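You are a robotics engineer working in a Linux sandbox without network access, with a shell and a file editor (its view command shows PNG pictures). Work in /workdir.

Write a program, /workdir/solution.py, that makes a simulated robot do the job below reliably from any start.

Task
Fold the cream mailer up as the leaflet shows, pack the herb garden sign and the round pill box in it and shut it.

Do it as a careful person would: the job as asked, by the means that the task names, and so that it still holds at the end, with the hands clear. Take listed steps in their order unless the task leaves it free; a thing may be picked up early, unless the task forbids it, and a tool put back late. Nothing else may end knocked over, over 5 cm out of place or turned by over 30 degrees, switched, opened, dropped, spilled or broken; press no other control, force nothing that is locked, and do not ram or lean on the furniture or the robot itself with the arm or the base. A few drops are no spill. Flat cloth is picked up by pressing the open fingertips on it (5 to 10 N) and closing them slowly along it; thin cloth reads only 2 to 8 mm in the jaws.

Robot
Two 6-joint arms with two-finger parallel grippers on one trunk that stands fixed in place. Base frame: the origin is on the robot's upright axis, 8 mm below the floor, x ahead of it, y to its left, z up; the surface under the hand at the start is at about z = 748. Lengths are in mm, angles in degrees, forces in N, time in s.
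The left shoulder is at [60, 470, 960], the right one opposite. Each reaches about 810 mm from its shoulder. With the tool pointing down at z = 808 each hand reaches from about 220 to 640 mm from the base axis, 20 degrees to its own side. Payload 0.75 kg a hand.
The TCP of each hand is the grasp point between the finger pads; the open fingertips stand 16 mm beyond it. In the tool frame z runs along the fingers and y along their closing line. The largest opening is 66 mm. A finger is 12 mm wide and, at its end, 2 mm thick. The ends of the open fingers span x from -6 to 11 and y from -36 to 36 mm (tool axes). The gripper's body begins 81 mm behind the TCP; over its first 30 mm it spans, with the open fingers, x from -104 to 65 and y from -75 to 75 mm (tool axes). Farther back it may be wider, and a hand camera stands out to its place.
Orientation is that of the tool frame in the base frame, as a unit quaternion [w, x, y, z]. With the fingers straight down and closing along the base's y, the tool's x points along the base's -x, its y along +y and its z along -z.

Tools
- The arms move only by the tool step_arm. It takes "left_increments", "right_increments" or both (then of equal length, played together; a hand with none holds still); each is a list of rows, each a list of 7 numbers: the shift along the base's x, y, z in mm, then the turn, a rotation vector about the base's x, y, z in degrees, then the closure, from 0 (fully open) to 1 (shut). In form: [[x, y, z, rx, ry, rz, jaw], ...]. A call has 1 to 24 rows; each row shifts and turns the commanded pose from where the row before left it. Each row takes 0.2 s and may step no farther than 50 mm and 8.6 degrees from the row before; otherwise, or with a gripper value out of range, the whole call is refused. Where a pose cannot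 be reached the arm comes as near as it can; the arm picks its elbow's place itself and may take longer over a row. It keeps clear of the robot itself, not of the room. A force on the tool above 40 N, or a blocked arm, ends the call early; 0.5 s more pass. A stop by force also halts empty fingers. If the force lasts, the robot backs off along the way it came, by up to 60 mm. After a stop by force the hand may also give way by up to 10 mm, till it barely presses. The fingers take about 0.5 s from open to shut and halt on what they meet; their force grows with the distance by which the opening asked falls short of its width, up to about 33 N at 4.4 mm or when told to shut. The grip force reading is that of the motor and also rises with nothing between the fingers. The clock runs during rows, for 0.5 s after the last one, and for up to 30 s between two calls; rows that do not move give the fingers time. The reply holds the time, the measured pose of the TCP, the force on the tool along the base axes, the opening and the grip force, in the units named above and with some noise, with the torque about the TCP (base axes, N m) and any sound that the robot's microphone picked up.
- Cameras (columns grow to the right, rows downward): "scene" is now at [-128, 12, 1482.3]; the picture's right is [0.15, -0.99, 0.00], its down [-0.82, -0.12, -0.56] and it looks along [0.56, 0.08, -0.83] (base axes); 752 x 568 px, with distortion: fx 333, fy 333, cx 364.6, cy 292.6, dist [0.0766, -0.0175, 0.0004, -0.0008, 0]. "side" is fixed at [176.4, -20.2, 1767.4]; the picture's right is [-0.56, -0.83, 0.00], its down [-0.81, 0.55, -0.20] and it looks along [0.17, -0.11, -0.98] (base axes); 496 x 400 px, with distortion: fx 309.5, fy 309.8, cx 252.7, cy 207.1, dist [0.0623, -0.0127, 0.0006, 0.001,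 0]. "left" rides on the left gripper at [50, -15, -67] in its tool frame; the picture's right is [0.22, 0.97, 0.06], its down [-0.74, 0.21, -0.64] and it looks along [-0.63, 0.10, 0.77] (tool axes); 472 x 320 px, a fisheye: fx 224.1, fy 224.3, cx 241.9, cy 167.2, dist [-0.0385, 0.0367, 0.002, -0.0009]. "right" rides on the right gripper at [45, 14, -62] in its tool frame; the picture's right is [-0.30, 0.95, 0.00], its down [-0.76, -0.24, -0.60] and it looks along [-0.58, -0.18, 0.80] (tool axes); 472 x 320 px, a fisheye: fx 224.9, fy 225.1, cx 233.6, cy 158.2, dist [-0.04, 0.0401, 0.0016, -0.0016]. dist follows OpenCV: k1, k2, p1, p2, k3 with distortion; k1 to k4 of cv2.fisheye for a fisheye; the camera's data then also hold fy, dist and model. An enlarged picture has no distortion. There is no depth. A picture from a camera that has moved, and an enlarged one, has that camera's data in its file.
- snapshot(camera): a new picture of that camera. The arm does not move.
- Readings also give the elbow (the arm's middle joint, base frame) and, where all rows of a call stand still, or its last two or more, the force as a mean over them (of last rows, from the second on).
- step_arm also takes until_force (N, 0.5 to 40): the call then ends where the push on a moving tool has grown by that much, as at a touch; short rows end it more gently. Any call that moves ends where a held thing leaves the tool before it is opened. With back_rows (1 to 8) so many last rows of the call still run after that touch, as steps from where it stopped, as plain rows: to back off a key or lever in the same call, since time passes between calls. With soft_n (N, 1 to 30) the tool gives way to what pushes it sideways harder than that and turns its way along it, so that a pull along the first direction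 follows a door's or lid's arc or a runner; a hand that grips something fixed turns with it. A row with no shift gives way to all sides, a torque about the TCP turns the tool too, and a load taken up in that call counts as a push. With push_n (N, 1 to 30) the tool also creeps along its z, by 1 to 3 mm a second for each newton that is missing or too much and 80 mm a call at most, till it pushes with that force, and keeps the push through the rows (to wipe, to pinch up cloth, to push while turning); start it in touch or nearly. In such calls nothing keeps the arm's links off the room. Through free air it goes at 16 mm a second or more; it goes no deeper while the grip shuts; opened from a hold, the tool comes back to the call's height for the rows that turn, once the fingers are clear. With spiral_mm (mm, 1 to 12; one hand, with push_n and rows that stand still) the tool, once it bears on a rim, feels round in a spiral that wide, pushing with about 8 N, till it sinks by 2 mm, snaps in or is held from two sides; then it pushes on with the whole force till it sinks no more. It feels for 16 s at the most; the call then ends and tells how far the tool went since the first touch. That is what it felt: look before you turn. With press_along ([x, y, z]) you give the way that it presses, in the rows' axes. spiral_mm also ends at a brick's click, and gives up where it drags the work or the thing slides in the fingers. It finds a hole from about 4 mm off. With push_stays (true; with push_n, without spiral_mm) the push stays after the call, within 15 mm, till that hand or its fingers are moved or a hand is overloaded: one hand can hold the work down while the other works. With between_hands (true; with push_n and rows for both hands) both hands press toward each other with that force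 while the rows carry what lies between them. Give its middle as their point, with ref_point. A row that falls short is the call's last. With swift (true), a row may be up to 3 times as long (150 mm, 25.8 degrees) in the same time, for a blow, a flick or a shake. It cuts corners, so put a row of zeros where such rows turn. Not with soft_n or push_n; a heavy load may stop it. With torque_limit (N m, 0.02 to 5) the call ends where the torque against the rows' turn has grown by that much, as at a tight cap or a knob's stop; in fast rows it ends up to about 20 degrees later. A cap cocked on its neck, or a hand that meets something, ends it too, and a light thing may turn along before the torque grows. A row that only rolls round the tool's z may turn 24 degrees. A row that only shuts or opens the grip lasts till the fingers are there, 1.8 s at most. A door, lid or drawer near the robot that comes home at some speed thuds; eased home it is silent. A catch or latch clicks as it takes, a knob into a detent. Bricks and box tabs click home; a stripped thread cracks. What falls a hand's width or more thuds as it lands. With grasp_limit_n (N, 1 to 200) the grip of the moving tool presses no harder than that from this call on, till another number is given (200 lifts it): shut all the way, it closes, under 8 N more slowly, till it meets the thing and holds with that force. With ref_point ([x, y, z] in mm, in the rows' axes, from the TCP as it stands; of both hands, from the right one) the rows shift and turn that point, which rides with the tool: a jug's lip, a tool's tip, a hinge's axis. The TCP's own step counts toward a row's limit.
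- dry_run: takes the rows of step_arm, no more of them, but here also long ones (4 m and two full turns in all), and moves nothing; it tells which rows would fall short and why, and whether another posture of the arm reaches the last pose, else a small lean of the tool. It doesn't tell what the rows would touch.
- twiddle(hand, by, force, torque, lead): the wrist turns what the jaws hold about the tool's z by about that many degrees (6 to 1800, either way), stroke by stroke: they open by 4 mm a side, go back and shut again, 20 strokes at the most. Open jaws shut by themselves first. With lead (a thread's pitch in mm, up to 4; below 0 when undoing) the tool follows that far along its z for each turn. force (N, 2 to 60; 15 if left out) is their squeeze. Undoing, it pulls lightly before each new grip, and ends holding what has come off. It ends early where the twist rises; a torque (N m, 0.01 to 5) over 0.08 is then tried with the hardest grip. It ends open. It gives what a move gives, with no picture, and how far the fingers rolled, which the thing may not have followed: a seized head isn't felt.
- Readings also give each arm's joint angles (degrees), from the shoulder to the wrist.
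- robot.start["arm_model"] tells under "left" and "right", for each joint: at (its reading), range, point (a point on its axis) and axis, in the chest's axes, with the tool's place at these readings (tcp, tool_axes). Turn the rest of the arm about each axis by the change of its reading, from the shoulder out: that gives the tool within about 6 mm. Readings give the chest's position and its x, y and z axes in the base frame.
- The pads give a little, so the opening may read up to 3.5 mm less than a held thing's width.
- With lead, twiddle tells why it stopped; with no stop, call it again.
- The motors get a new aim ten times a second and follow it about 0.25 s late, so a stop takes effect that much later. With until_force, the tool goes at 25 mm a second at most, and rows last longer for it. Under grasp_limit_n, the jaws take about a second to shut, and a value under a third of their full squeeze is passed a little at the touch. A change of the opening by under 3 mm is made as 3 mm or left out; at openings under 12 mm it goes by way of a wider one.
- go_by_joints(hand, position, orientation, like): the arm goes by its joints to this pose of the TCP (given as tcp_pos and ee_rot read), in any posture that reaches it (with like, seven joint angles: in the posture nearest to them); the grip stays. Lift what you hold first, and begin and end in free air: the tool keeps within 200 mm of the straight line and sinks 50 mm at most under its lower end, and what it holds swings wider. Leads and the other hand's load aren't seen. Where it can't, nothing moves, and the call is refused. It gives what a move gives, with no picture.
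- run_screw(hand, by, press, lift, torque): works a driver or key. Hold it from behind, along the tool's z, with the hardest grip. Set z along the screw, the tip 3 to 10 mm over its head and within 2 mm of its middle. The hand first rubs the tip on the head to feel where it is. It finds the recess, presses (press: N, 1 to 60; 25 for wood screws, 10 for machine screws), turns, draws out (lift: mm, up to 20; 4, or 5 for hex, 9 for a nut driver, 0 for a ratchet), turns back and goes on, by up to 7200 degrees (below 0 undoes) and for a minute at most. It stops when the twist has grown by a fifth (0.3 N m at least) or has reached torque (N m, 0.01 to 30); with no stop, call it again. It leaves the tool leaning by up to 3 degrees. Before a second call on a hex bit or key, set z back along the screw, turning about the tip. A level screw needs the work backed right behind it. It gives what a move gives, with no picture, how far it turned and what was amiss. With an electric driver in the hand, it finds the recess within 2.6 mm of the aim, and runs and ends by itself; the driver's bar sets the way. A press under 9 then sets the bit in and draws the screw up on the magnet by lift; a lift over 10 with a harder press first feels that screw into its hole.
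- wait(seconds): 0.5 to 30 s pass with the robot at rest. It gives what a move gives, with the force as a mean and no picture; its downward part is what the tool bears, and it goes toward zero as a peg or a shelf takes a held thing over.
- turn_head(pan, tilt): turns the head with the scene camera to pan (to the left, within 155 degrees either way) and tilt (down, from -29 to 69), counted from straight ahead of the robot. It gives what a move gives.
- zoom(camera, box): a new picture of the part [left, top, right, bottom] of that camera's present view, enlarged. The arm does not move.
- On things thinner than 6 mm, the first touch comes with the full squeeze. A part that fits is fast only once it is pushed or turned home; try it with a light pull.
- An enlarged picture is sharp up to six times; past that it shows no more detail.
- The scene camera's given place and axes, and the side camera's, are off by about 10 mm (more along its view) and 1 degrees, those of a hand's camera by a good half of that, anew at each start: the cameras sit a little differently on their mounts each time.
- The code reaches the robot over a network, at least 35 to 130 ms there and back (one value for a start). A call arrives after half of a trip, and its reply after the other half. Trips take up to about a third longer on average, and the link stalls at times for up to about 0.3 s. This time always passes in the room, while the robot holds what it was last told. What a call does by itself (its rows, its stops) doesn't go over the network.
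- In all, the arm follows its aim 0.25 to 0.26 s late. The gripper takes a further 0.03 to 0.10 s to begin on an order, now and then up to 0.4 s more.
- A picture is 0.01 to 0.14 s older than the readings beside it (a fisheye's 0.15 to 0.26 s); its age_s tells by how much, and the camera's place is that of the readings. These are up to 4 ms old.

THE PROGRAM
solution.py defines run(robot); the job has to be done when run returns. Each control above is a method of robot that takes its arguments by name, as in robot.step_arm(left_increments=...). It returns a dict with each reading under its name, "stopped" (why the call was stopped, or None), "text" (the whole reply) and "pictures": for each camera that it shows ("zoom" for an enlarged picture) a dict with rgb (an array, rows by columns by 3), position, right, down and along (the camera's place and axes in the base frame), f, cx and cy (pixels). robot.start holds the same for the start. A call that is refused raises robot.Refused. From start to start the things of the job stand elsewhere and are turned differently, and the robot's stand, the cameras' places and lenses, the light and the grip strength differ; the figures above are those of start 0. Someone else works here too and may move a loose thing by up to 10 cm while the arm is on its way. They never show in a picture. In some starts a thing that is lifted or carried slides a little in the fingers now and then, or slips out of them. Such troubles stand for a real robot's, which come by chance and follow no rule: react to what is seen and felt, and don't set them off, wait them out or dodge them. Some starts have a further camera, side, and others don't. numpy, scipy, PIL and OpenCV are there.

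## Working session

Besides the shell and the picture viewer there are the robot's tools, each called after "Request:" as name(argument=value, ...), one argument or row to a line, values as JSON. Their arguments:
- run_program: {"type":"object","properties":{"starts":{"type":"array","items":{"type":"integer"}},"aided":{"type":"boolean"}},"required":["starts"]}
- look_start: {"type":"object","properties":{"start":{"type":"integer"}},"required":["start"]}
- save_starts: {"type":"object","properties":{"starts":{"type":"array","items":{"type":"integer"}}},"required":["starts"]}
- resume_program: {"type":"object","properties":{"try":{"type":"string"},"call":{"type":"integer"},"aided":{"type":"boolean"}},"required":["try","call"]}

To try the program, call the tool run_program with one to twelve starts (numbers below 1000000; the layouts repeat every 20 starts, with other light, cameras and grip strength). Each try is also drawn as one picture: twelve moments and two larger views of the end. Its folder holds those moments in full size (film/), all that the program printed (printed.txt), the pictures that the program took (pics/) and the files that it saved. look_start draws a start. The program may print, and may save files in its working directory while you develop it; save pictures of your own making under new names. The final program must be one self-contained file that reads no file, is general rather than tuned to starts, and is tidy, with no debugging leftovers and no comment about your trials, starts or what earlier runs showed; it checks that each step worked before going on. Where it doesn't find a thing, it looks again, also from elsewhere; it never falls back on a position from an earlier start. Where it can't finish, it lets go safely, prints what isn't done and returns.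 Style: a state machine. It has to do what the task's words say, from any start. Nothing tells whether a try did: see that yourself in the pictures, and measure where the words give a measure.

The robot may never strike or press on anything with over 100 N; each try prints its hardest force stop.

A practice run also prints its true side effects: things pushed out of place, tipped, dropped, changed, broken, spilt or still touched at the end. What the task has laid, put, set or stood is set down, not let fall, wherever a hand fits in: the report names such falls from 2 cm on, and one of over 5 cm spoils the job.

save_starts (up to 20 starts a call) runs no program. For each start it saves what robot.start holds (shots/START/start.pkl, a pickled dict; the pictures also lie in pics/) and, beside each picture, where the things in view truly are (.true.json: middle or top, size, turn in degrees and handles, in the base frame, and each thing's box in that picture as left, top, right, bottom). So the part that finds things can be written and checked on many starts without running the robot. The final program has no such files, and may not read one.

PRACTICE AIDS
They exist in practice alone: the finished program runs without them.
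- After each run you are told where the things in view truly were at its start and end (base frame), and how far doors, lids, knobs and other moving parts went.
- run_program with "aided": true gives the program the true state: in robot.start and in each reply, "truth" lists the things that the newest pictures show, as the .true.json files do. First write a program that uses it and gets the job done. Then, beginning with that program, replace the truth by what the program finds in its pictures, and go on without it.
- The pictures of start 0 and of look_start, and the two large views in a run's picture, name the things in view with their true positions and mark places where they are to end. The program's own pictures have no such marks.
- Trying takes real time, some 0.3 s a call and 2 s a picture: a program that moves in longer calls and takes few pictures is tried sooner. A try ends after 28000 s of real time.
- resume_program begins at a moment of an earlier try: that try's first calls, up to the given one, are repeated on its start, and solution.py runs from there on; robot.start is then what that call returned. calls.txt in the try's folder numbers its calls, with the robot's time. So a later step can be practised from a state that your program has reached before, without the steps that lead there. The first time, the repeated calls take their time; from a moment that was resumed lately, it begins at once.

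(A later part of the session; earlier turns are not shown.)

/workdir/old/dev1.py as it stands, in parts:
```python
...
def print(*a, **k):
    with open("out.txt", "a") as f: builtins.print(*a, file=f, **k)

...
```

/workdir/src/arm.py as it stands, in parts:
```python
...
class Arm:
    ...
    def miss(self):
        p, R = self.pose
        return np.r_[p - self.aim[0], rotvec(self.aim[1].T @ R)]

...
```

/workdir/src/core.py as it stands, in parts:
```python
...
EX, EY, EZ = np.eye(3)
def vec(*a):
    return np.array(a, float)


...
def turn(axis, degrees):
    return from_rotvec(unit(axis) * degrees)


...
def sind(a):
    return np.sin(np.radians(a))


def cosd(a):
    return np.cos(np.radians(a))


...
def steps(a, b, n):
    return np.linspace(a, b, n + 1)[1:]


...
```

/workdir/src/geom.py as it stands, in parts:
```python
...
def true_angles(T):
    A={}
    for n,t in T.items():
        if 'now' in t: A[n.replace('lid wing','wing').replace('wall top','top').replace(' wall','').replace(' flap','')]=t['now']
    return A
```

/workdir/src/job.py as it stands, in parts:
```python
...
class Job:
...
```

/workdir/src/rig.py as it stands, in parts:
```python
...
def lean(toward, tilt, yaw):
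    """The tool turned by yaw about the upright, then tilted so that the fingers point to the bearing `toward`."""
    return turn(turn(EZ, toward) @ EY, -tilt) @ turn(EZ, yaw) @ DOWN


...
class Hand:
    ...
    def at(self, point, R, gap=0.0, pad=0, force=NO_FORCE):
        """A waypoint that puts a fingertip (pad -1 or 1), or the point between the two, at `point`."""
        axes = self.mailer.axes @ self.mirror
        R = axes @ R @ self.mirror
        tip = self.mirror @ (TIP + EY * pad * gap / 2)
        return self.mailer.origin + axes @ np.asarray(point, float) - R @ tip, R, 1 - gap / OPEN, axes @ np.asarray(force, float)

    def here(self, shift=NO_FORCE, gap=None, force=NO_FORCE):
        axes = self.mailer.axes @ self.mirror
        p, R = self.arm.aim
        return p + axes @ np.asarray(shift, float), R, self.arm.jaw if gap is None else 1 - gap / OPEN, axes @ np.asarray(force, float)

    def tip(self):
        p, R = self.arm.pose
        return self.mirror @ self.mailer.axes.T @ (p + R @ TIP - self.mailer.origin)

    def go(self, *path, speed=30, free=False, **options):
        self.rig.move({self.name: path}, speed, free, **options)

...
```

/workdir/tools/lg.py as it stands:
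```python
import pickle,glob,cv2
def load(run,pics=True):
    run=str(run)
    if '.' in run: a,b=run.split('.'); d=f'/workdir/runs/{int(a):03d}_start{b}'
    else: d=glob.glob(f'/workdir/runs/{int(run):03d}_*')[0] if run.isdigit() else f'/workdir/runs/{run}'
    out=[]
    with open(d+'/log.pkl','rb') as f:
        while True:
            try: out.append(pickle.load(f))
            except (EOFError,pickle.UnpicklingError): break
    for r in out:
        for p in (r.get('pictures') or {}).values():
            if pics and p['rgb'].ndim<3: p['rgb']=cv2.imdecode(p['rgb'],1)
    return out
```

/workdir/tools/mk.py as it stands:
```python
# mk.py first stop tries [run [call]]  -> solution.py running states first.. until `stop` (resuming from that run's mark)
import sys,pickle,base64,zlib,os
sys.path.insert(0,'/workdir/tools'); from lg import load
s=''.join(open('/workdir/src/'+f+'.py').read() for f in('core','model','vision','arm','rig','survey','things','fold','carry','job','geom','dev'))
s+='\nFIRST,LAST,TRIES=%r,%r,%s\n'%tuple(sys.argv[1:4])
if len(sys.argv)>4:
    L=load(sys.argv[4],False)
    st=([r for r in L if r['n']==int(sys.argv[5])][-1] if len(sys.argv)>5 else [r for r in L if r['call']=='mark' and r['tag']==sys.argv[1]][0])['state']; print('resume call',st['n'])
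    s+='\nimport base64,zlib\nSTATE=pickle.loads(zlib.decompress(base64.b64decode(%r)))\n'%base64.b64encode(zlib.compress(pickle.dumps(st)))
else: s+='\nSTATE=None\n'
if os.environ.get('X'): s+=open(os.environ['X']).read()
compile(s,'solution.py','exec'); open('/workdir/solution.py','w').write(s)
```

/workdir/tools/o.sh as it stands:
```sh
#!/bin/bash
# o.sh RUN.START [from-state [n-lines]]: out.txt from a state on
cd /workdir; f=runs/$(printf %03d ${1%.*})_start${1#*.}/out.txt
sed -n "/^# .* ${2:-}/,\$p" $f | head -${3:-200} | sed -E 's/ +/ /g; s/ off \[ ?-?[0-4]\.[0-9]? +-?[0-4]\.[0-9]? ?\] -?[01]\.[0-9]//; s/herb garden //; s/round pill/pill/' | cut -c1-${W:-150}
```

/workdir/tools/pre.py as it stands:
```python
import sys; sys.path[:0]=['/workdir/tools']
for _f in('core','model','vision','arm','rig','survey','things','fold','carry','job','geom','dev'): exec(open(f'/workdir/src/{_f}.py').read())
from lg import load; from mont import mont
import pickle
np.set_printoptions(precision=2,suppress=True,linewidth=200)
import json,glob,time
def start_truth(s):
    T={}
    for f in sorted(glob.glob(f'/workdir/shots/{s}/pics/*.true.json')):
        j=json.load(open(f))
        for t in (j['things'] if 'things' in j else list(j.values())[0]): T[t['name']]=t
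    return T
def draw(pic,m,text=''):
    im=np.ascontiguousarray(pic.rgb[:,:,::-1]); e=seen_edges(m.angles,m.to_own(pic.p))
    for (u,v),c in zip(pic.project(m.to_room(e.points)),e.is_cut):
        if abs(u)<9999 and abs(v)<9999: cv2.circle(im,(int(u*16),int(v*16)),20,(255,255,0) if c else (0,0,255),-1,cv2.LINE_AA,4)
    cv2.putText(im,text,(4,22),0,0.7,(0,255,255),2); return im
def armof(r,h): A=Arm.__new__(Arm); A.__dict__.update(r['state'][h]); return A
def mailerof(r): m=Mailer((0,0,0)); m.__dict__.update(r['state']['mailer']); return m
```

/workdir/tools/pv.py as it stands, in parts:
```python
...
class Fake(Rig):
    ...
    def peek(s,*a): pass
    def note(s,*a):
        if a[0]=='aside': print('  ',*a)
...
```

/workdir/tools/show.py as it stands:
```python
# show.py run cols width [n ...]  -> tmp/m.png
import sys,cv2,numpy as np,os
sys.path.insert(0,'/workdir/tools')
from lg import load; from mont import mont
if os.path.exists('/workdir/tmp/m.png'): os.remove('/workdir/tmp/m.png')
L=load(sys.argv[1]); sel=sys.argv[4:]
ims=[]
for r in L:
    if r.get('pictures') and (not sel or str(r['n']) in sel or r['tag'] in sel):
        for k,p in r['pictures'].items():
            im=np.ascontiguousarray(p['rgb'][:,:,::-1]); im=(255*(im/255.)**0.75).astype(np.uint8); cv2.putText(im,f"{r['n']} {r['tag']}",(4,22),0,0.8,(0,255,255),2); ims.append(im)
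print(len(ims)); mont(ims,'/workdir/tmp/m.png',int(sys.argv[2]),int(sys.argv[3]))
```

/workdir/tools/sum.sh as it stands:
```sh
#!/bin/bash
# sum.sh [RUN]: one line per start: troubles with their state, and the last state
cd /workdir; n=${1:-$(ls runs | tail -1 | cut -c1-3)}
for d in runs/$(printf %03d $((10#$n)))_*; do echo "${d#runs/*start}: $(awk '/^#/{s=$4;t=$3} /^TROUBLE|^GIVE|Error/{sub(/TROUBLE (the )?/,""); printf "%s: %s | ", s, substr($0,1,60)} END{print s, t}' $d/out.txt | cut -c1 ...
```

```bash
cd /workdir && tools/sum.sh && tools/o.sh 67.4 right_side 75
```

```text
0: done t=678
1: pack: herb garden sign is not in the fingers | done t=730
10: done t=690
4: front_wall: crease of the front panel stands at only 4 degrees | front_wall: crease of the front panel stands at only 3 degrees | right_side: right side wall's tabs have not clicked home | right_side: right side wall's tabs have not clicked home | right_side: right side wall's tabs have not clicked home | right_side: right side wall's tabs have not clicked home | right_side: GIVE UP | right_side t=676
5: done t=642
6: done t=649
# 267 t=410 right_side
 look 271 0.64 [409.9 -27.7] 6 
 look 274 0.48 [409.9 -27.7] 6 Router=-0 Rinner=1
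 == 279 lift Rinner=53 Rtop=9
 look 281 0.47 [410.1 -27.6] 6 off [-5. 1.2] -0.2 Router=0 Rinner=24
 283 r miss [ 6.9 -7.5 2.4] F [-3.3 -7.1 3.8] w 0.0
 == 284 under off [-5. 1.2] -0.2 Rtop=3 Router=50
 == 286 raise off [-5. 1.2] -0.2 Router=95 Rbear=102 Rfear=103
 look 288 0.51 [410.5 -27.7] 6 off [-5.4 1.3] -0.4 Router=45 Rinner=24
 == 292 clamp off [-5.4 1.3] -0.4 Rinner=8 Router=70
 == 294 crease off [-5.4 1.3] -0.4 Rinner=13 Rtop=95 Router=2
 look 297 0.45 [410.4 -27.7] 6 off [-5.3 1.2] -0.4 Router=29 Rtop=45/48
 look 300 0.67 [410.1 -27.4] 6 front=68 back=69/67
 == 304 ears Rfear=86 back=86 front=92
 look 305 0.53 [410. -27.5] 6 front=91 back=87
 == 308 raise Rinner=35 Rtop=78 Router=63 Rfear=88
 == 310 over Rinner=40 Rtop=73 Router=80
 == 312 low Rinner=90 Rtop=66 Router=88 Rbear=89 Lfear=86
 == 315 pinch off [-6. 1.1] -0.3 TILT 2 Rinner=111 Rtop=69 Router=90 Lbear=90 Lfear=88
 . 316 stroke 12 15.46 17.5 8.4
 . 317 stroke 17 15.26 17.5 8.4
 . 318 stroke 22 14.99 19.7 8.6
 319 r miss [ -3. 0.2 -11.4] F [ 4.6 4.1 12.8] w 9.1
 . 319 stroke 27 5.55 12.8 9.1
 == 320 press off [-6. 1.1] -0.3 Lbear=87 Lfear=86
 == 323 pinch off [-6.1 0.1] -0.3 TILT 2 Lbear=89 Louter=2 Lfear=88
 . 324 stroke 12 14.46 13.6 8.4
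 . 325 stroke 17 14.36 17.4 8.4
 . 326 stroke 22 11.73 17.5 9.4
 == 327 press off [-6.1 0.1] -0.3 Lbear=86 Lfear=84
 == 332 ridge off [-6.1 0.1] -0.3 Rinner=71 Rtop=50 Router=50
 . 332 []
 look 337 0.41 [409.1 -28.5] 6 off [-5. 1.] 0.4 Router=47/50 Rtop=109/49 Rinner=1/65
TROUBLE the right side wall's tabs have not clicked home
 == 338 trouble off [-5. 1.] 0.4 back=76 front=74
# 348 t=530 right_side
 look 349 0.41 [409.2 -28.3] 6 off [-5.2 0.8] 0.4 Router=47/50 Rtop=109/49 Rinner=1/65
 look 353 0.41 [409.2 -28.4] 6 off [-5.1 0.9] 0.4 Rtop=109/49 Rinner=1/65
 look 354 0.65 [409.2 -28.5] 6 off [-5.2 1. ] 0.4 front=74 back=78 Rtop=109/49 Rinner=1/65
 == 358 ears off [-5.3 -0. ] 0.4 back=93 front=88
 look 359 0.63 [409.1 -29.4] 6 off [-5. 0.9] 0.4 front=87 back=92
 == 362 raise off [-5. 0.9] 0.4 Rinner=68 Rtop=52 Router=53 Rfear=88
 == 364 over off [-5. 0.9] 0.4 Rinner=72 Rtop=43 Router=82 front=86
 == 366 low Rinner=96 Rtop=62 Router=89 Lbear=88 Rfear=89 front=85
 == 369 pinch off [-5.9 2. ] -0.6 TILT 1 Rinner=111 Rtop=69 Lfear=84
 . 370 stroke 12 17.79 14.1 8.6
 . 371 stroke 17 13.86 13.9 8.9
 . 372 stroke 22 11.96 13.2 9.1
 == 373 press off [-5.9 2. ] -0.6 
 == 376 pinch off [-5.9 2. ] -0.6 TILT 1 
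 . 377 stroke 12 20.32 18.2 8.9
 . 378 stroke 17 14.61 14.7 9.1
 . 379 stroke 22 12.06 13.8 9.1
 == 380 press off [-5.9 2. ] -0.6 
 == 385 ridge off [-6. 1.] -0.6 Rinner=69 Rtop=51 Router=52 Lbear=86 Rfear=92 Lfear=81
 . 385 []
 look 390 0.40 [408.5 -28.9] 5 off [-5.5 0.4] -0.0 Router=47/50 Rtop=108/49 Rinner=3/66
TROUBLE the right side wall's tabs have not clicked home
 == 391 trouble off [-5.5 0.4] -0.0 back=76 front=74
# 401 t=603 right_side
 look 402 0.41 [408.6 -28.9] 5 off [-5.6 0.4] -0.1 Router=47/50 Rtop=108/49 Rinner=2/66
 look 406 0.40 [408.4 -28.9] 5 off [-5.4 0.4] -0.0 Rtop=108/49 Rinner=2/66
 look 407 0.42 [408.9 -28.8] 5 off [-5.9 0.3] -0.2 Rtop=108/49 Rinner=2/66
 look 408 0.67 [408.6 -29. ] 5 off [-5.6 0.5] -0.1 front=74 back=78 Rtop=108/49 Rinner=2/66
 == 412 ears off [-5.6 0.5] -0.1 Rfear=88 back=86 front=93
 look 413 0.64 [408.4 -30. ] 5 off [-5.3 1.5] -0.1 front=92 back=87 Rtop=108/49
 == 416 raise off [-5.3 1.5] -0.1 Rinner=68 Rtop=51 Router=54 Rbear=92
 417 r miss [ 6.3 -8.3 -0.8] F [-1.3 -8. 2.1] w 43.0
 == 418 over Rinner=78 Rtop=39 Router=79 Lbear=89 Rbear=88 Lfear=85
 == 420 low Rinner=110 Rtop=42 Router=88 Lbear=87
 == 423 pinch TILT 2 Rinner=121 Rtop=59 Router=90 Rbear=90 Louter=2 Rfear=90 back=84 Lfear=87
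 . 424 stroke 12 18.13 14.3 8.6
 . 425 stroke 17 14.53 13.2 8.6
 . 426 stroke 22 11.3 13.8 9.1
 == 427 press Rinner=117 Rtop=63 Lfear=85
```

```bash
cd /workdir && sed -n '1,/right_side/p' runs/067_start4/out.txt | sed -E 's/ +/ /g' | cut -c1-150 | grep -v "hold \|down \[" | head -120
```

```text
# 0 t=0 survey
 . 40 left [ 0.2 0.3 -0.7]
 . 40 right [-0.1 -0.4 -1.2]
 . 40 calibrated [0.7 0.4 0.5 0.5 0.6 0.4 1.3 0.4 0.8 0.5 0.8 0.4 0.5 0.4 0.4 0.5 0.7 0.6 0.4 0.6] [300.6 -37.1 743.1] 13.85
 look 42 0.60 [300.6 -37. ] 14 off [-5.2 2.3] 0.1 
# 42 t=54 back_wall
 look 43 0.63 [300.7 -37. ] 14 off [-5.2 2.4] 0.1 back=0
 look 47 0.62 [300.6 -37. ] 14 off [-5.1 2.3] 0.1 
 . 49 herb garden sign True 0.9 [ 322.3 -337.5 743.1] 29.18 0.98
 . 51 herb garden sign True 0.89 [ 322.2 -337.6 743.1] 29.34 0.97
 . 54 aside [ 295. -395. 743.1] 63.52
 . 60 round pill box True 0.95 [451.2 215.6 743.1] 0.0 1.03
 . 62 round pill box True 0.95 [451.9 215. 743.1] 0.0 1.03
 . 65 aside [505. 245. 743.1] 61.01
 look 73 0.63 [300.6 -37. ] 14 off [-5.2 2.4] 0.1 
 look 81 0.72 [343. -17.7] -10 off [-5.1 -0.2] -0.1 
 look 89 0.73 [350.5 -17.6] -13 off [-5.5 -0.7] 0.0 
 look 90 0.73 [350.5 -17.8] -13 off [-5.5 -0.5] 0.0 back=0
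 == 97 lift off [-5.5 -0.5] 0.0 back=42 Rwing=9 lid=14
 look 100 0.68 [350.6 -18.4] -13 off [-5.7 0.1] -0.0 back=13
 102 r miss [ 4.5 -8.9 -7.2] F [ 4.1 -1.9 -3.7] w 0.0
 == 103 under off [-4.8 0.3] 1.0 back=16 Rwing=1
 104 r miss [13.6 -6.1 -1.9] F [ 7.8 2.5 -1.6] w 0.0
 == 105 up off [-4. 1.5] 1.0 back=87 lid=15 tuck=4
 look 108 0.64 [352. -17.4] -12 off [-5.2 0.4] -0.4 back=41/38
 == 114 under off [-6.4 1.1] -0.4 TILT 3 Louter=3 Lfear=3 tuck=1
 == 117 over off [-6.2 0.2] -0.4 Louter=-0 back=130 lid=7
 == 120 press off [-6.2 0.2] -0.4 Lbear=-11 Rbear=-11 back=143 lid=2
 look 125 0.63 [351.4 -16.8] -12 off [-5.6 0.6] -0.3 back=78
# 125 t=196 front_wall
 look 126 0.65 [351.3 -16.7] -12 off [-5.6 0.6] -0.3 front=4
 look 130 0.65 [351.3 -16.8] -12 off [-5.5 0.6] -0.3 
 133 l miss [ 6.7 9.7 -0.3] F [-4.2 3. 8.7] w 0.0
 look 138 0.65 [391.8 -25.7] -5 off [-4.8 0.3] -0.4 
 look 146 0.61 [390.2 -28.4] -1 off [-5.2 1.3] 0.3 
 look 147 0.63 [390.3 -28.4] -1 off [-5.3 1.3] 0.3 front=3
 151 r miss [-9.9 -0.2 0.7] F [ -7.6 -12.2 12.6] w 66.0
 153 r miss [ 36.3 -18.7 -6.2] F [-0.9 -1.4 -2.2] w 66.0
 == 154 lift off [-2.3 0.4] 1.3 back=72 lid=1
 look 157 0.46 [393.6 -29.4] -0 off [-5.6 1.4] 0.2 front=4/0
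TROUBLE the crease of the front panel stands at only 4 degrees
 == 158 trouble off [-5.6 1.4] 0.2 
# 168 t=261 front_wall
 look 169 0.62 [393.8 -29.4] -0 off [-5.8 1.4] 0.1 front=3
 172 r miss [6.3 1.7 6.5] F [-2.3 -0.2 -0.3] w 66.0
 look 173 0.62 [393.7 -29.4] -0 off [-5.7 1.4] 0.1 
 look 174 0.62 [393.8 -29.4] -0 off [-5.8 1.4] 0.1 front=3
 180 r miss [ 38.6 -18.4 -2.5] F [-0.2 0. -1.4] w 66.0
 == 181 lift off [0.2 1.4] 3.1 
 look 184 0.50 [399.6 -28.7] 3 off [-5.6 0.9] 0.2 front=3/0
TROUBLE the crease of the front panel stands at only 3 degrees
 == 185 trouble off [-5.6 0.9] 0.2 
# 195 t=299 front_wall
 look 196 0.62 [399.7 -29.1] 3 off [-5.6 1.4] -0.1 front=3
 look 200 0.63 [399.7 -29.1] 3 off [-5.6 1.4] -0.1 
 look 201 0.62 [399.7 -29. ] 3 off [-5.6 1.3] -0.1 front=3
 205 r miss [-9. 2.6 0.5] F [ -6.7 -10. 11.7] w 66.0
 207 r miss [-6.7 1.6 -9.2] F [-13.2 -1.6 0.4] w 66.0
 == 208 lift off [-4.6 1.3] 0.9 front=29
 look 211 0.45 [401.1 -28.9] 4 off [-5. 1.3] 0.2 front=10
 == 217 edge off [3. 1.8] 2.2 Louter=-2 front=67
 == 219 over off [3. 1.8] 2.2 Louter=0 front=131
 == 221 press off [3. 1.8] 2.2 Rfear=-6 front=141 Lfear=-6
 look 225 0.73 [409.7 -27.9] 6 off [-5.6 1.5] 0.0 front=73
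# 225 t=345 ears
 look 229 0.72 [409.6 -27.9] 6 off [-5.5 1.5] 0.0 
 look 230 0.72 [409.7 -27.9] 6 off [-5.5 1.5] 0.0 Rfear=-1 Rbear=-1/-3
 look 233 0.67 [409.9 -28.4] 6 off [-5.9 1. ] -0.0 
 == 236 back ear off [-5.9 1. ] -0.0 Rbear=87
 == 238 back ear off [-5.9 1. ] -0.0 Rbear=170 back=68
 look 240 0.67 [409.9 -28.6] 6 off [-5.8 1.2] -0.0 Rbear=87
 == 243 front ear off [-5.8 1.2] -0.0 Rfear=88
 == 245 front ear off [-5.8 1.2] -0.0 Rfear=162 front=67
 look 247 0.54 [409.8 -28.7] 6 off [-5.7 1.3] -0.0 Rfear=83
 look 249 0.63 [409.6 -28.5] 6 off [-5.4 2.1] -0.1 Lfear=-1 Lbear=-0/-3
 look 252 0.57 [410. -27.7] 6 off [-4.9 1.2] -0.1 
 == 255 back ear off [-4.9 1.2] -0.1 Lbear=88 back=77
 == 257 back ear off [-4.9 1.2] -0.1 Lbear=170 back=68
 look 259 0.58 [410.1 -27.7] 6 off [-5. 1.2] -0.2 Lbear=88
 == 262 front ear off [-5. 1.2] -0.2 front=74 Lfear=90
 == 264 front ear off [-5. 1.2] -0.2 front=69 Lfear=163
 look 266 0.58 [410.1 -27.6] 6 off [-5. 1.2] -0.1 Lfear=84
# 267 t=410 right_side
```

```bash
cd /workdir && for s in 0 1 5 6 10; do echo "== $s"; tools/o.sh 67.$s right_side 60 | sed '/left_side/,$d' | grep -E "ears|low|pinch|stroke|press|click|front="; done; python3 tools/show.py 67.4 3 620 304 310 312 315 320 332
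```

```text
== 0
 look 231 0.62 [398.7 -29.6] 0 front=71 back=70/68
 == 235 ears Lbear=90 Lfear=88 back=89 front=89
 look 236 0.58 [398.8 -29.7] 0 front=89 back=89
 == 243 low Rinner=54 Rtop=99
 == 246 pinch TILT 2 Louter=2 Lbear=93 Lfear=92 Rinner=110 Rtop=71
 !! 247 stroke_down ['heard: click, click']
 . 247 stroke 12 16.83 15.0 9.0
 == 248 press Lbear=92 Lfear=90 Rinner=100 Rtop=81
 . 250 ['click', 'click']
== 1
 look 237 0.55 [399.9 -26.5] 1 front=69 back=68/66
 == 241 ears Lbear=89 back=88 front=90
 look 242 0.50 [399.8 -27.2] 1 front=89 back=88
 == 249 low Rtop=98 Rinner=57
 == 252 pinch TILT 2 Lbear=93 Louter=2 Rtop=74 Lfear=89 Rinner=106
 . 253 stroke 12 18.0 18.6 8.5
 !! 254 stroke_down ['heard: click, click']
 . 254 stroke 17 17.59 19.9 8.5
 == 255 press Lbear=91 Rtop=80 Lfear=87 Rinner=101
 . 257 ['click', 'click']
== 5
 look 231 0.69 [403.2 -23.8] 0 front=67 back=67/65
 == 235 ears front=87 back=86 lid=-1
 look 236 0.62 [403.2 -24. ] 1 front=87 back=85
 == 243 low Rtop=98 Rinner=52
 == 246 pinch TILT 1 Lbear=91 Lfear=86 Rtop=71 Rinner=109
 !! 247 stroke_down ['heard: click, click']
 . 247 stroke 12 16.43 13.6 9.1
 == 248 press Rtop=80 Rinner=100
 . 250 ['click', 'click']
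== 6
 look 224 0.66 [398.3 -24. ] -1 front=68 back=69/66
 == 228 ears back=90 front=91 Rfear=85
 look 229 0.54 [397.8 -24.5] -1 front=91 back=90
 == 236 low Rtop=99 Rinner=55
 == 239 pinch TILT 2 Louter=2 Lbear=89 Lfear=87 Rtop=70 Rinner=110
 !! 240 stroke_down ['heard: click, click']
 . 240 stroke 12 14.79 13.5 9.2
 == 241 press Louter=1 Lbear=87 Lfear=85 Rtop=80 Rinner=100
 . 243 ['click', 'click']
== 10
 look 251 0.56 [402.8 -33.7] 1 off [-0.9 -5.3] -0.8 front=68 back=65/62
 == 255 ears off [-0.9 -5.3] -0.8 back=86 front=91 Rfear=84
 look 256 0.47 [402.6 -34.1] 0 front=90 back=87
 == 263 low Rtop=98 Rinner=54
 == 266 pinch TILT 1 Lfear=84 Rtop=70 Rinner=110
 !! 267 stroke_down ['heard: click, click']
 . 267 stroke 12 17.23 13.3 9.0
 == 268 press Rtop=81 Rinner=100
 . 270 ['click', 'click']
6
```

View /workdir/tmp/m.png

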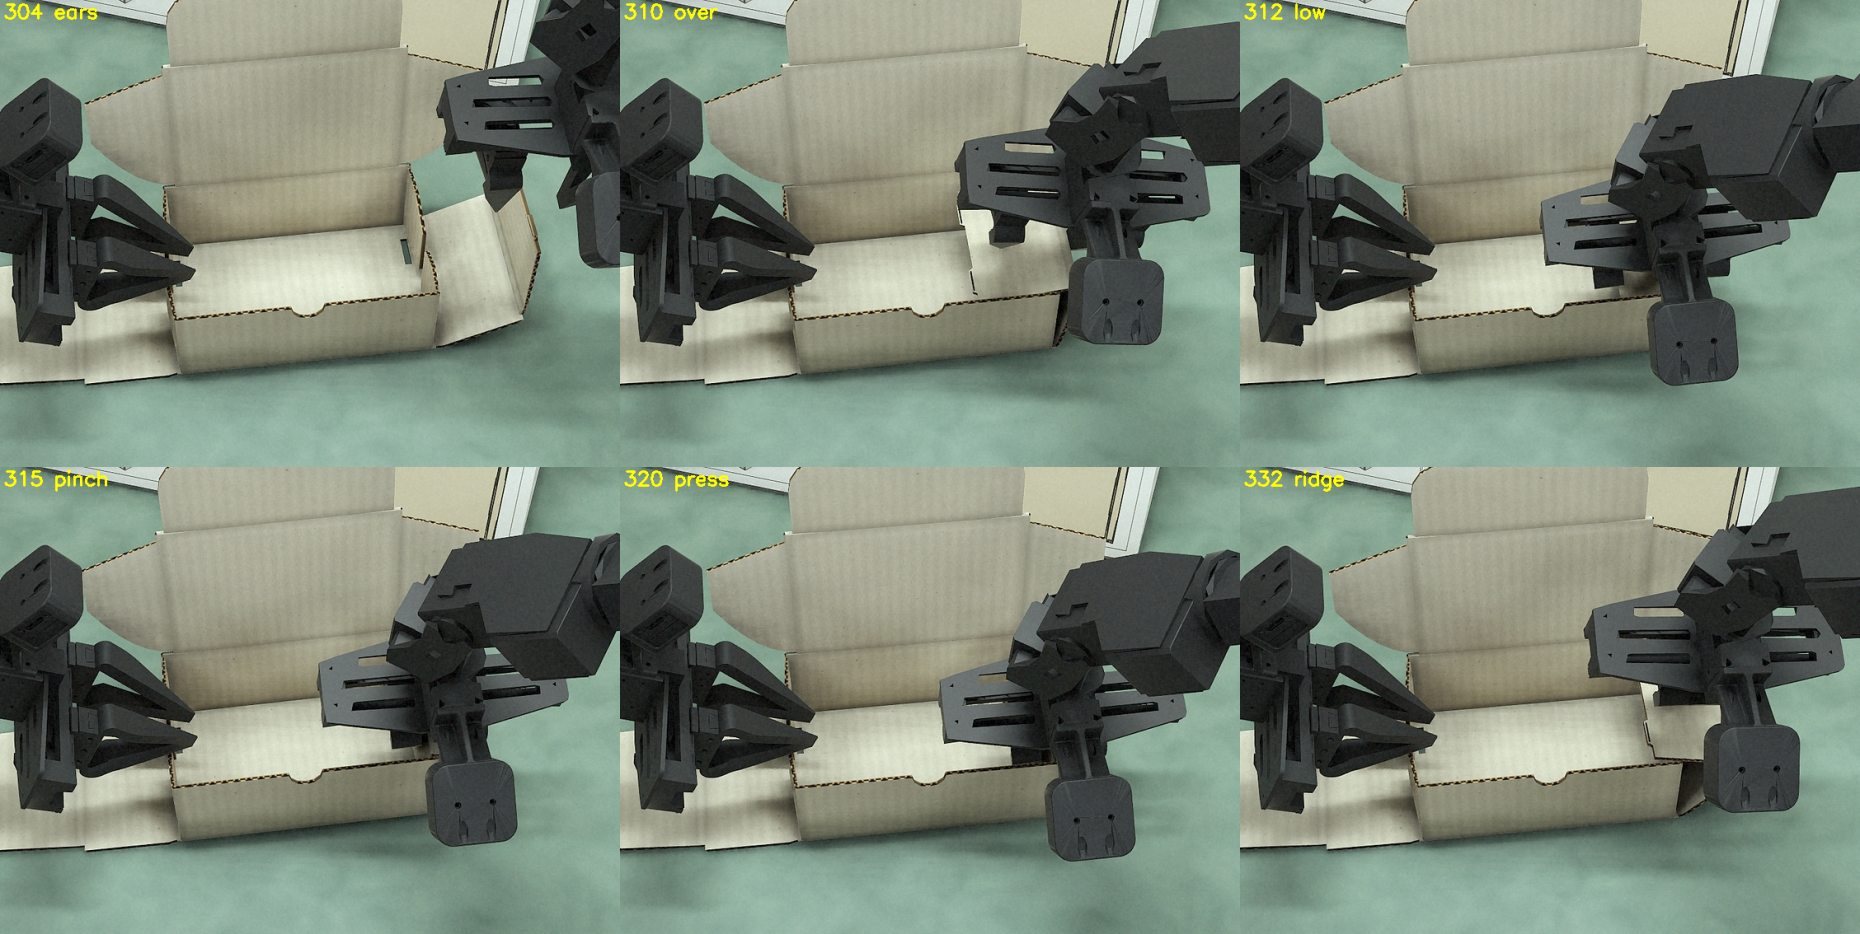

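```bash
cd /workdir && cat > tmp/sw.py <<'EOF'
exec(open('/workdir/tools/pre.py').read())
import sys
for r in sys.argv[1:]:
    L=load(r,False); st=None; line=''
    for e in L:
        if e['call']=='mark':
            if line: print(r,st[:1],line); line=''
            st=e['tag']; continue
        if st in('right_side','left_side') and e['tag'] in('lift','crease','raise','over','low','pinch','press'):
            A=true_angles(e['state']['T']); h=st.split('_')[0]
            if e['tag']=='raise' and A[h+' outer']>85: continue
            line+='%s %.0f/%.0f/%.0f'%(e['tag'][:2],A[h+' outer'],A[h+' top'],A[h+' inner'])+(' (%.0f,%.0f)'%(A['front'],A['back']) if e['tag'] in('low','press') else '')+' | '
    if line: print(r,st[:1],line)
EOF
python3 tmp/sw.py 67.0 67.1 67.5 67.6 67.10 67.4 62.14 59.2 59.3 59.7 59.8 59.19
```

```text
67.0 r li -0/10/55 | cr 3/101/5 | ra 66/79/31 | ov 90/73/30 | lo 90/99/54 (89,89) | pi 90/71/110 | pr 90/81/100 (89,89) | 
67.0 l li 3/15/52 | cr 2/96/9 | ra 68/78/29 | ov 90/71/28 | lo 90/99/54 (89,89) | pi 90/71/109 | pr 90/80/100 (89,89) | 
67.1 r li -0/7/62 | cr 3/93/14 | ra 65/72/38 | ov 90/66/36 | lo 90/98/57 (90,88) | pi 90/74/106 | pr 90/80/101 (90,88) | 
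67.1 l li 5/19/43 | cr 4/97/9 | ra 69/80/26 | ov 90/72/27 | lo 89/98/53 (90,88) | pi 90/70/110 | pr 90/82/99 (90,88) | 
67.5 r li 9/15/44 | cr 3/93/13 | ra 74/76/28 | ov 90/74/28 | lo 90/98/52 (87,86) | pi 90/71/109 | pr 90/80/100 (87,86) | 
67.5 l li 4/18/45 | cr 3/94/12 | ra 71/80/28 | ov 90/73/29 | lo 90/99/53 (88,88) | pi 90/72/108 | pr 90/80/100 (89,88) | 
67.6 r li 5/16/49 | cr 2/97/10 | ra 67/80/31 | ov 90/72/32 | lo 90/99/55 (91,90) | pi 90/70/110 | pr 90/80/100 (91,90) | 
67.6 l li 5/20/44 | cr 3/95/12 | ra 71/80/28 | ov 90/75/28 | lo 90/99/54 (90,89) | pi 90/70/110 | pr 90/80/100 (90,89) | 
67.10 r li -0/4/60 | cr 3/94/13 | ra 68/72/37 | ov 90/67/36 | lo 90/98/54 (91,87) | pi 90/70/110 | pr 90/81/100 (91,87) | 
67.10 l li 3/16/50 | cr 3/93/14 | ra 69/77/32 | ov 90/72/32 | lo 89/98/55 (89,88) | pi 90/70/110 | pr 90/81/99 (89,88) | 
67.4 r li -0/9/53 | cr 2/95/13 | ra 63/78/35 | ov 80/73/40 | lo 88/66/90 (91,85) | pi 90/69/111 | pr 90/70/110 (91,86) | pi 90/69/111 | pr 90/70/110 (91,86) | 
67.4 r ra 53/52/68 | ov 82/43/72 | lo 89/62/96 (85,91) | pi 90/69/111 | pr 90/70/110 (85,91) | pi 90/69/111 | pr 90/70/110 (85,91) | 
67.4 r ra 54/51/68 | ov 79/39/78 | lo 88/42/110 (92,84) | pi 90/59/121 | pr 90/63/117 (91,84) | pi 90/66/114 | pr 90/68/112 (91,84) | 
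67.4 r ra 51/50/70 | ov 86/46/70 | lo 88/60/93 (89,92) | pi 90/66/114 | pr 90/68/112 (89,91) | pi 90/68/112 | pr 90/69/111 (89,91) | 
62.14 r li 12/23/31 | cr 3/101/5 | ra 73/84/18 | ov 90/81/18 | lo 90/89/64 (85,84) | pi 90/70/110 | pr 90/80/100 (85,84) | 
62.14 l li 13/24/26 | cr 6/96/6 | ra 76/81/16 | ov 90/79/17 | lo 90/99/51 (88,88) | pi 90/72/108 | pr 90/83/98 (89,88) | 
59.2 r li -0/7/59 | cr 2/97/7 | ra 66/76/34 | ov 90/69/33 | lo 89/96/58 (85,86) | pi 90/70/110 | pr 90/72/108 (85,86) | 
59.2 l li 2/16/51 | cr 5/89/10 | ra 73/72/32 | ov 90/68/33 | lo 89/98/56 (88,88) | pi 90/70/110 | pr 90/70/110 (88,88) | 
59.3 r li -0/4/54 | cr 5/92/8 | ra 72/74/33 | ov 90/70/33 | lo 90/99/54 (88,87) | pi 90/74/106 | pr 90/76/104 (88,87) | 
59.3 l li 5/18/45 | cr 5/85/16 | ra 72/76/30 | ov 90/70/31 | lo 90/99/56 (88,88) | pi 90/70/110 | pr 90/70/110 (88,88) | 
59.7 r li -0/6/62 | cr 4/93/9 | ra 69/71/37 | ov 90/65/36 | lo 90/98/55 (86,86) | pi 90/71/109 | pr 90/72/108 (86,86) | 
59.7 l li 4/19/47 | cr 5/85/16 | ra 74/73/31 | ov 90/68/32 | lo 89/98/55 (88,88) | pi 90/70/110 | pr 90/71/109 (88,88) | 
59.8 r li -0/6/53 | cr 4/92/9 | ra 74/74/34 | ov 90/70/34 | lo 90/82/74 (87,83) | pi 90/70/110 | pr 90/75/105 (87,82) | 
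59.8 l li 2/16/52 | cr 6/69/33 | ra 78/62/38 | ov 90/62/38 | lo 90/98/53 (88,88) | pi 90/70/110 | pr 90/70/110 (88,88) | 
59.19 r li -0/8/51 | cr 5/70/33 | ra 77/64/38 | ov 90/63/39 | lo 90/87/68 (88,83) | pi 90/71/109 | pr 90/72/108 (88,83) | 
59.19 l li 6/19/44 | cr 6/86/15 | ra 76/74/29 | ov 90/72/30 | lo 90/99/52 (88,88) | pi 90/70/110 | pr 90/71/110 (88,88) | 
```

```bash
cd /workdir && cat > tmp/x1.py <<'EOF'

def wring(hand, z=42, most=18, squeeze=28):
    def pinch(tilt, down=0.0, gap=0.0):
        depth = 62.5 - z
        half = (4.5 + depth / 2 * sind(tilt)) / cosd(tilt)
        inner = vec(-6, -80.5, 62.5 - (depth + 9 * sind(tilt)) / cosd(tilt))
        return hand.at(inner - half * vec(0, cosd(tilt), -sind(tilt)), turn(EX, -tilt) @ lean(0, 15, 180), gap, force=-EZ * down)
    hand.go(hand.here(gap=15), hand.here(gap=15), pinch(0, gap=15), speed=10)
    hand.rig.peek('up')
    hand.go(pinch(0), pinch(0), pinch(0, 10), grasp_limit_n=squeeze)
    hand.rig.peek('pinch')
    for tilt in steps(0, most, 3):
        hand.go(pinch(tilt - 3, 12), pinch(tilt, 12))
        hand.rig.note('wring', tilt, hand.tip(), hand.arm.force, hand.arm.width, hand.arm.miss())
        hand.rig.peek('wring')
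        if "click" in hand.rig.heard: break
    hand.go(pinch(tilt, gap=25), pinch(tilt, gap=25), pinch(0, gap=17))
    hand.rig.peek('back')

def trial(self):
    wring(self.right)
    if "click" not in self.rig.heard: wring(self.right, 48, 24, 200)
Job.trial = trial
EOF
X=tmp/x1.py python3 tools/mk.py trial end 1 67.4 315
```

```text
resume call 315
```

Request:
resume_program(
  try="runs/067_start4",
  call=315,
  aided=true,
)

```text
start 4: the program ran to its end; ended at 501 s after 20 calls; force stops 0; side effects: om left front ear is still touched; picture: runs/068_start4/film.png
truly, at the start (base frame, mm): cream mailer middle [295.0, -36.0, 746.0], turned -76.0 degrees; herb garden sign middle [317.0, -338.0, 753.0], turned -151.0 degrees; cream mailer inside top [299.0, -35.0, 748.0], turned -76.0 degrees; round pill box middle [447.0, 217.0, 753.0], turned 14.0 degrees; cream mailer right inner wall middle [339.0, -217.0, 746.0], turned to 0.0 degrees (shut 90.0, open 0.0); cream mailer right wall top middle [331.0, -184.0, 746.0], turned to 0.0 degrees (shut 90.0, open 0.0); cream mailer right outer wall middle [323.0, -152.0, 746.0], turned to -0.0 degrees (shut 90.0, open 0.0); cream mailer left back ear middle [350.0, 89.0, 746.0], turned to 0.0 degrees (shut 90.0, open 0.0); cream mailer right back ear middle [402.0, -122.0, 746.0], turned to 0.0 degrees (shut 90.0, open 0.0); cream mailer left outer wall middle [267.0, 80.0, 746.0], turned to -0.0 degrees (shut 90.0, open 0.0); cream mailer left wall top middle [259.0, 113.0, 746.0], turned to 0.0 degrees (shut 90.0, open 0.0); cream mailer left lid wing middle [434.0, 100.0, 746.0], turned to 0.0 degrees (shut 90.0, open 0.0); cream mailer left inner wall middle [251.0, 145.0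, 746.0], turned to 0.0 degrees (shut 90.0, open 0.0); cream mailer right front ear middle [240.0, -161.0, 746.0], turned to -0.0 degrees (shut 90.0, open 0.0); cream mailer back wall middle [377.0, -16.0, 746.0], turned to -0.0 degrees (shut 90.0, open 0.0); cream mailer right lid wing middle [482.0, -93.0, 746.0], turned to 0.0 degrees (shut 90.0, open 0.0)
truly, at the end (base frame, mm): cream mailer middle [403.0, -28.0, 746.0], turned -85.0 degrees; herb garden sign middle [290.0, -395.0, 753.0], turned -151.0 degrees; cream mailer inside top [407.0, -28.0, 748.0], turned -85.0 degrees; round pill box middle [500.0, 248.0, 753.0], turned 15.0 degrees; cream mailer right wall top middle [410.0, -112.0, 808.0], turned to 79.8 degrees (shut 90.0, open 0.0); cream mailer right inner wall middle [409.0, -109.0, 778.0], turned to 99.4 degrees (shut 90.0, open 0.0); cream mailer right outer wall middle [410.0, -116.0, 777.0], turned to 90.3 degrees (shut 90.0, open 0.0); cream mailer right front ear middle [380.0, -115.0, 775.0], turned to 89.8 degrees (shut 90.0, open 0.0); cream mailer left front ear middle [366.0, 56.0, 775.0], turned to 84.6 degrees (shut 90.0, open 0.0); cream mailer left back ear middle [426.0, 61.0, 776.0], turned to 85.4 degrees (shut 90.0, open 0.0); cream mailer right back ear middle [441.0, -110.0, 776.0], turned to 89.8 degrees (shut 90.0, open 0.0); cream mailer left outer wall middle [392.0, 90.0, 747.0], turned to 0.8 degrees (shut 90.0, open 0.0); cream mailer left lid wing middle [453.0, 76.0, 860.0], turned to 0.0 degrees (shut 90.0, open 0.0); cream mailer right lid wing middle [469.0, -122.0, 860.0], turned to 1.1 degrees (shut 90.0, open 0.0); cream mailer left wall top middle [390.0, 124.0, 747.0], turned to 0.3 degrees (shut 90.0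, open 0.0); cream mailer front wall middle [349.0, -33.0, 776.0], turned to 91.3 degrees (shut 90.0, open 0.0)
truly, parts that move: cream mailer right inner wall turns from 90 (shut) to 0 (open) degrees: 0 at the start, 0 to 110.7 on the way, 99.4 at the end; cream mailer right wall top turns from 90 (shut) to 0 (open) degrees: 0 at the start, 0 to 95.3 on the way, 79.8 at the end; cream mailer right outer wall turns from 90 (shut) to 0 (open) degrees: -0 at the start, -0 to 95 on the way, 90.3 at the end; cream mailer left back ear turns from 90 (shut) to 0 (open) degrees: 0 at the start, -10.6 to 169.6 on the way, 85.4 at the end; cream mailer right back ear turns from 90 (shut) to 0 (open) degrees: 0 at the start, -10.6 to 169.5 on the way, 89.8 at the end; cream mailer left outer wall turns from 90 (shut) to 0 (open) degrees: -0 at the start, -1.7 to 3.5 on the way, 0.8 at the end; cream mailer left wall top turns from 90 (shut) to 0 (open) degrees: 0 at the start, -0.3 to 0.4 on the way, 0.3 at the end; cream mailer left lid wing turns from 90 (shut) to 0 (open) degrees: 0 at the start, 0 to 0 on the way, 0 at the end
```

```bash
cd /workdir && tools/o.sh 68.4
```

```text
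# 315 t=0 trial
 == 317 up off [-6. 1.1] -0.3 TILT 2 Rinner=104
 == 319 pinch off [-7.1 0.3] -1.3 TILT 1 Rinner=111 Lbear=87
 320 r miss [-5.3 0.4 -8.5] F [-1.9 -2.2 4.6] w 9.1
 . 320 wring 6.0 [-11.6 -85.7 32.9] [-1.9 -2.2 4.6] 9.1 [-5.4 -0.2 -8.5 0. -1.1 0.9]
 == 321 wring off [-8.1 0.4] -1.3 Lbear=85 Lfear=84
 322 r miss [-5.1 0.8 -8.7] F [-2.2 -2.8 5.7] w 11.5
 . 322 wring 12.0 [-11.3 -86.3 32.3] [-2.2 -2.8 5.7] 11.5 [-5.1 0.3 -8.7 0.3 -0.9 1.1]
 == 323 wring off [-8.1 0.4] -1.3 Rinner=107 Rtop=73
 . 324 wring 18.0 [-10.3 -87.3 32.4] [-1.6 -2.4 5.5] 14.6 [-4.1 0.4 -7.9 0.7 -1.3 1.2]
 == 325 wring off [-7.1 0.3] -1.3 Rinner=105 Rtop=75
 == 327 back off [-7.1 0.3] -1.3 
 == 329 up off [-7.1 0.3] -1.3 
 == 331 pinch off [-7.1 0.3] -1.3 
 !! 332 wring ['heard: click, click']
 . 332 wring 8.0 [ -6.3 -85.5 45.6] [-1.2 -1.7 10.7] 9.6 [-0.3 0.4 -1.7 0.5 -0.2 1. ]
 == 333 wring off [-7.1 0.3] -1.3 Rinner=101 Rtop=80
 == 335 back off [-7.1 0.3] -1.3 
# 335 t=501 done
```

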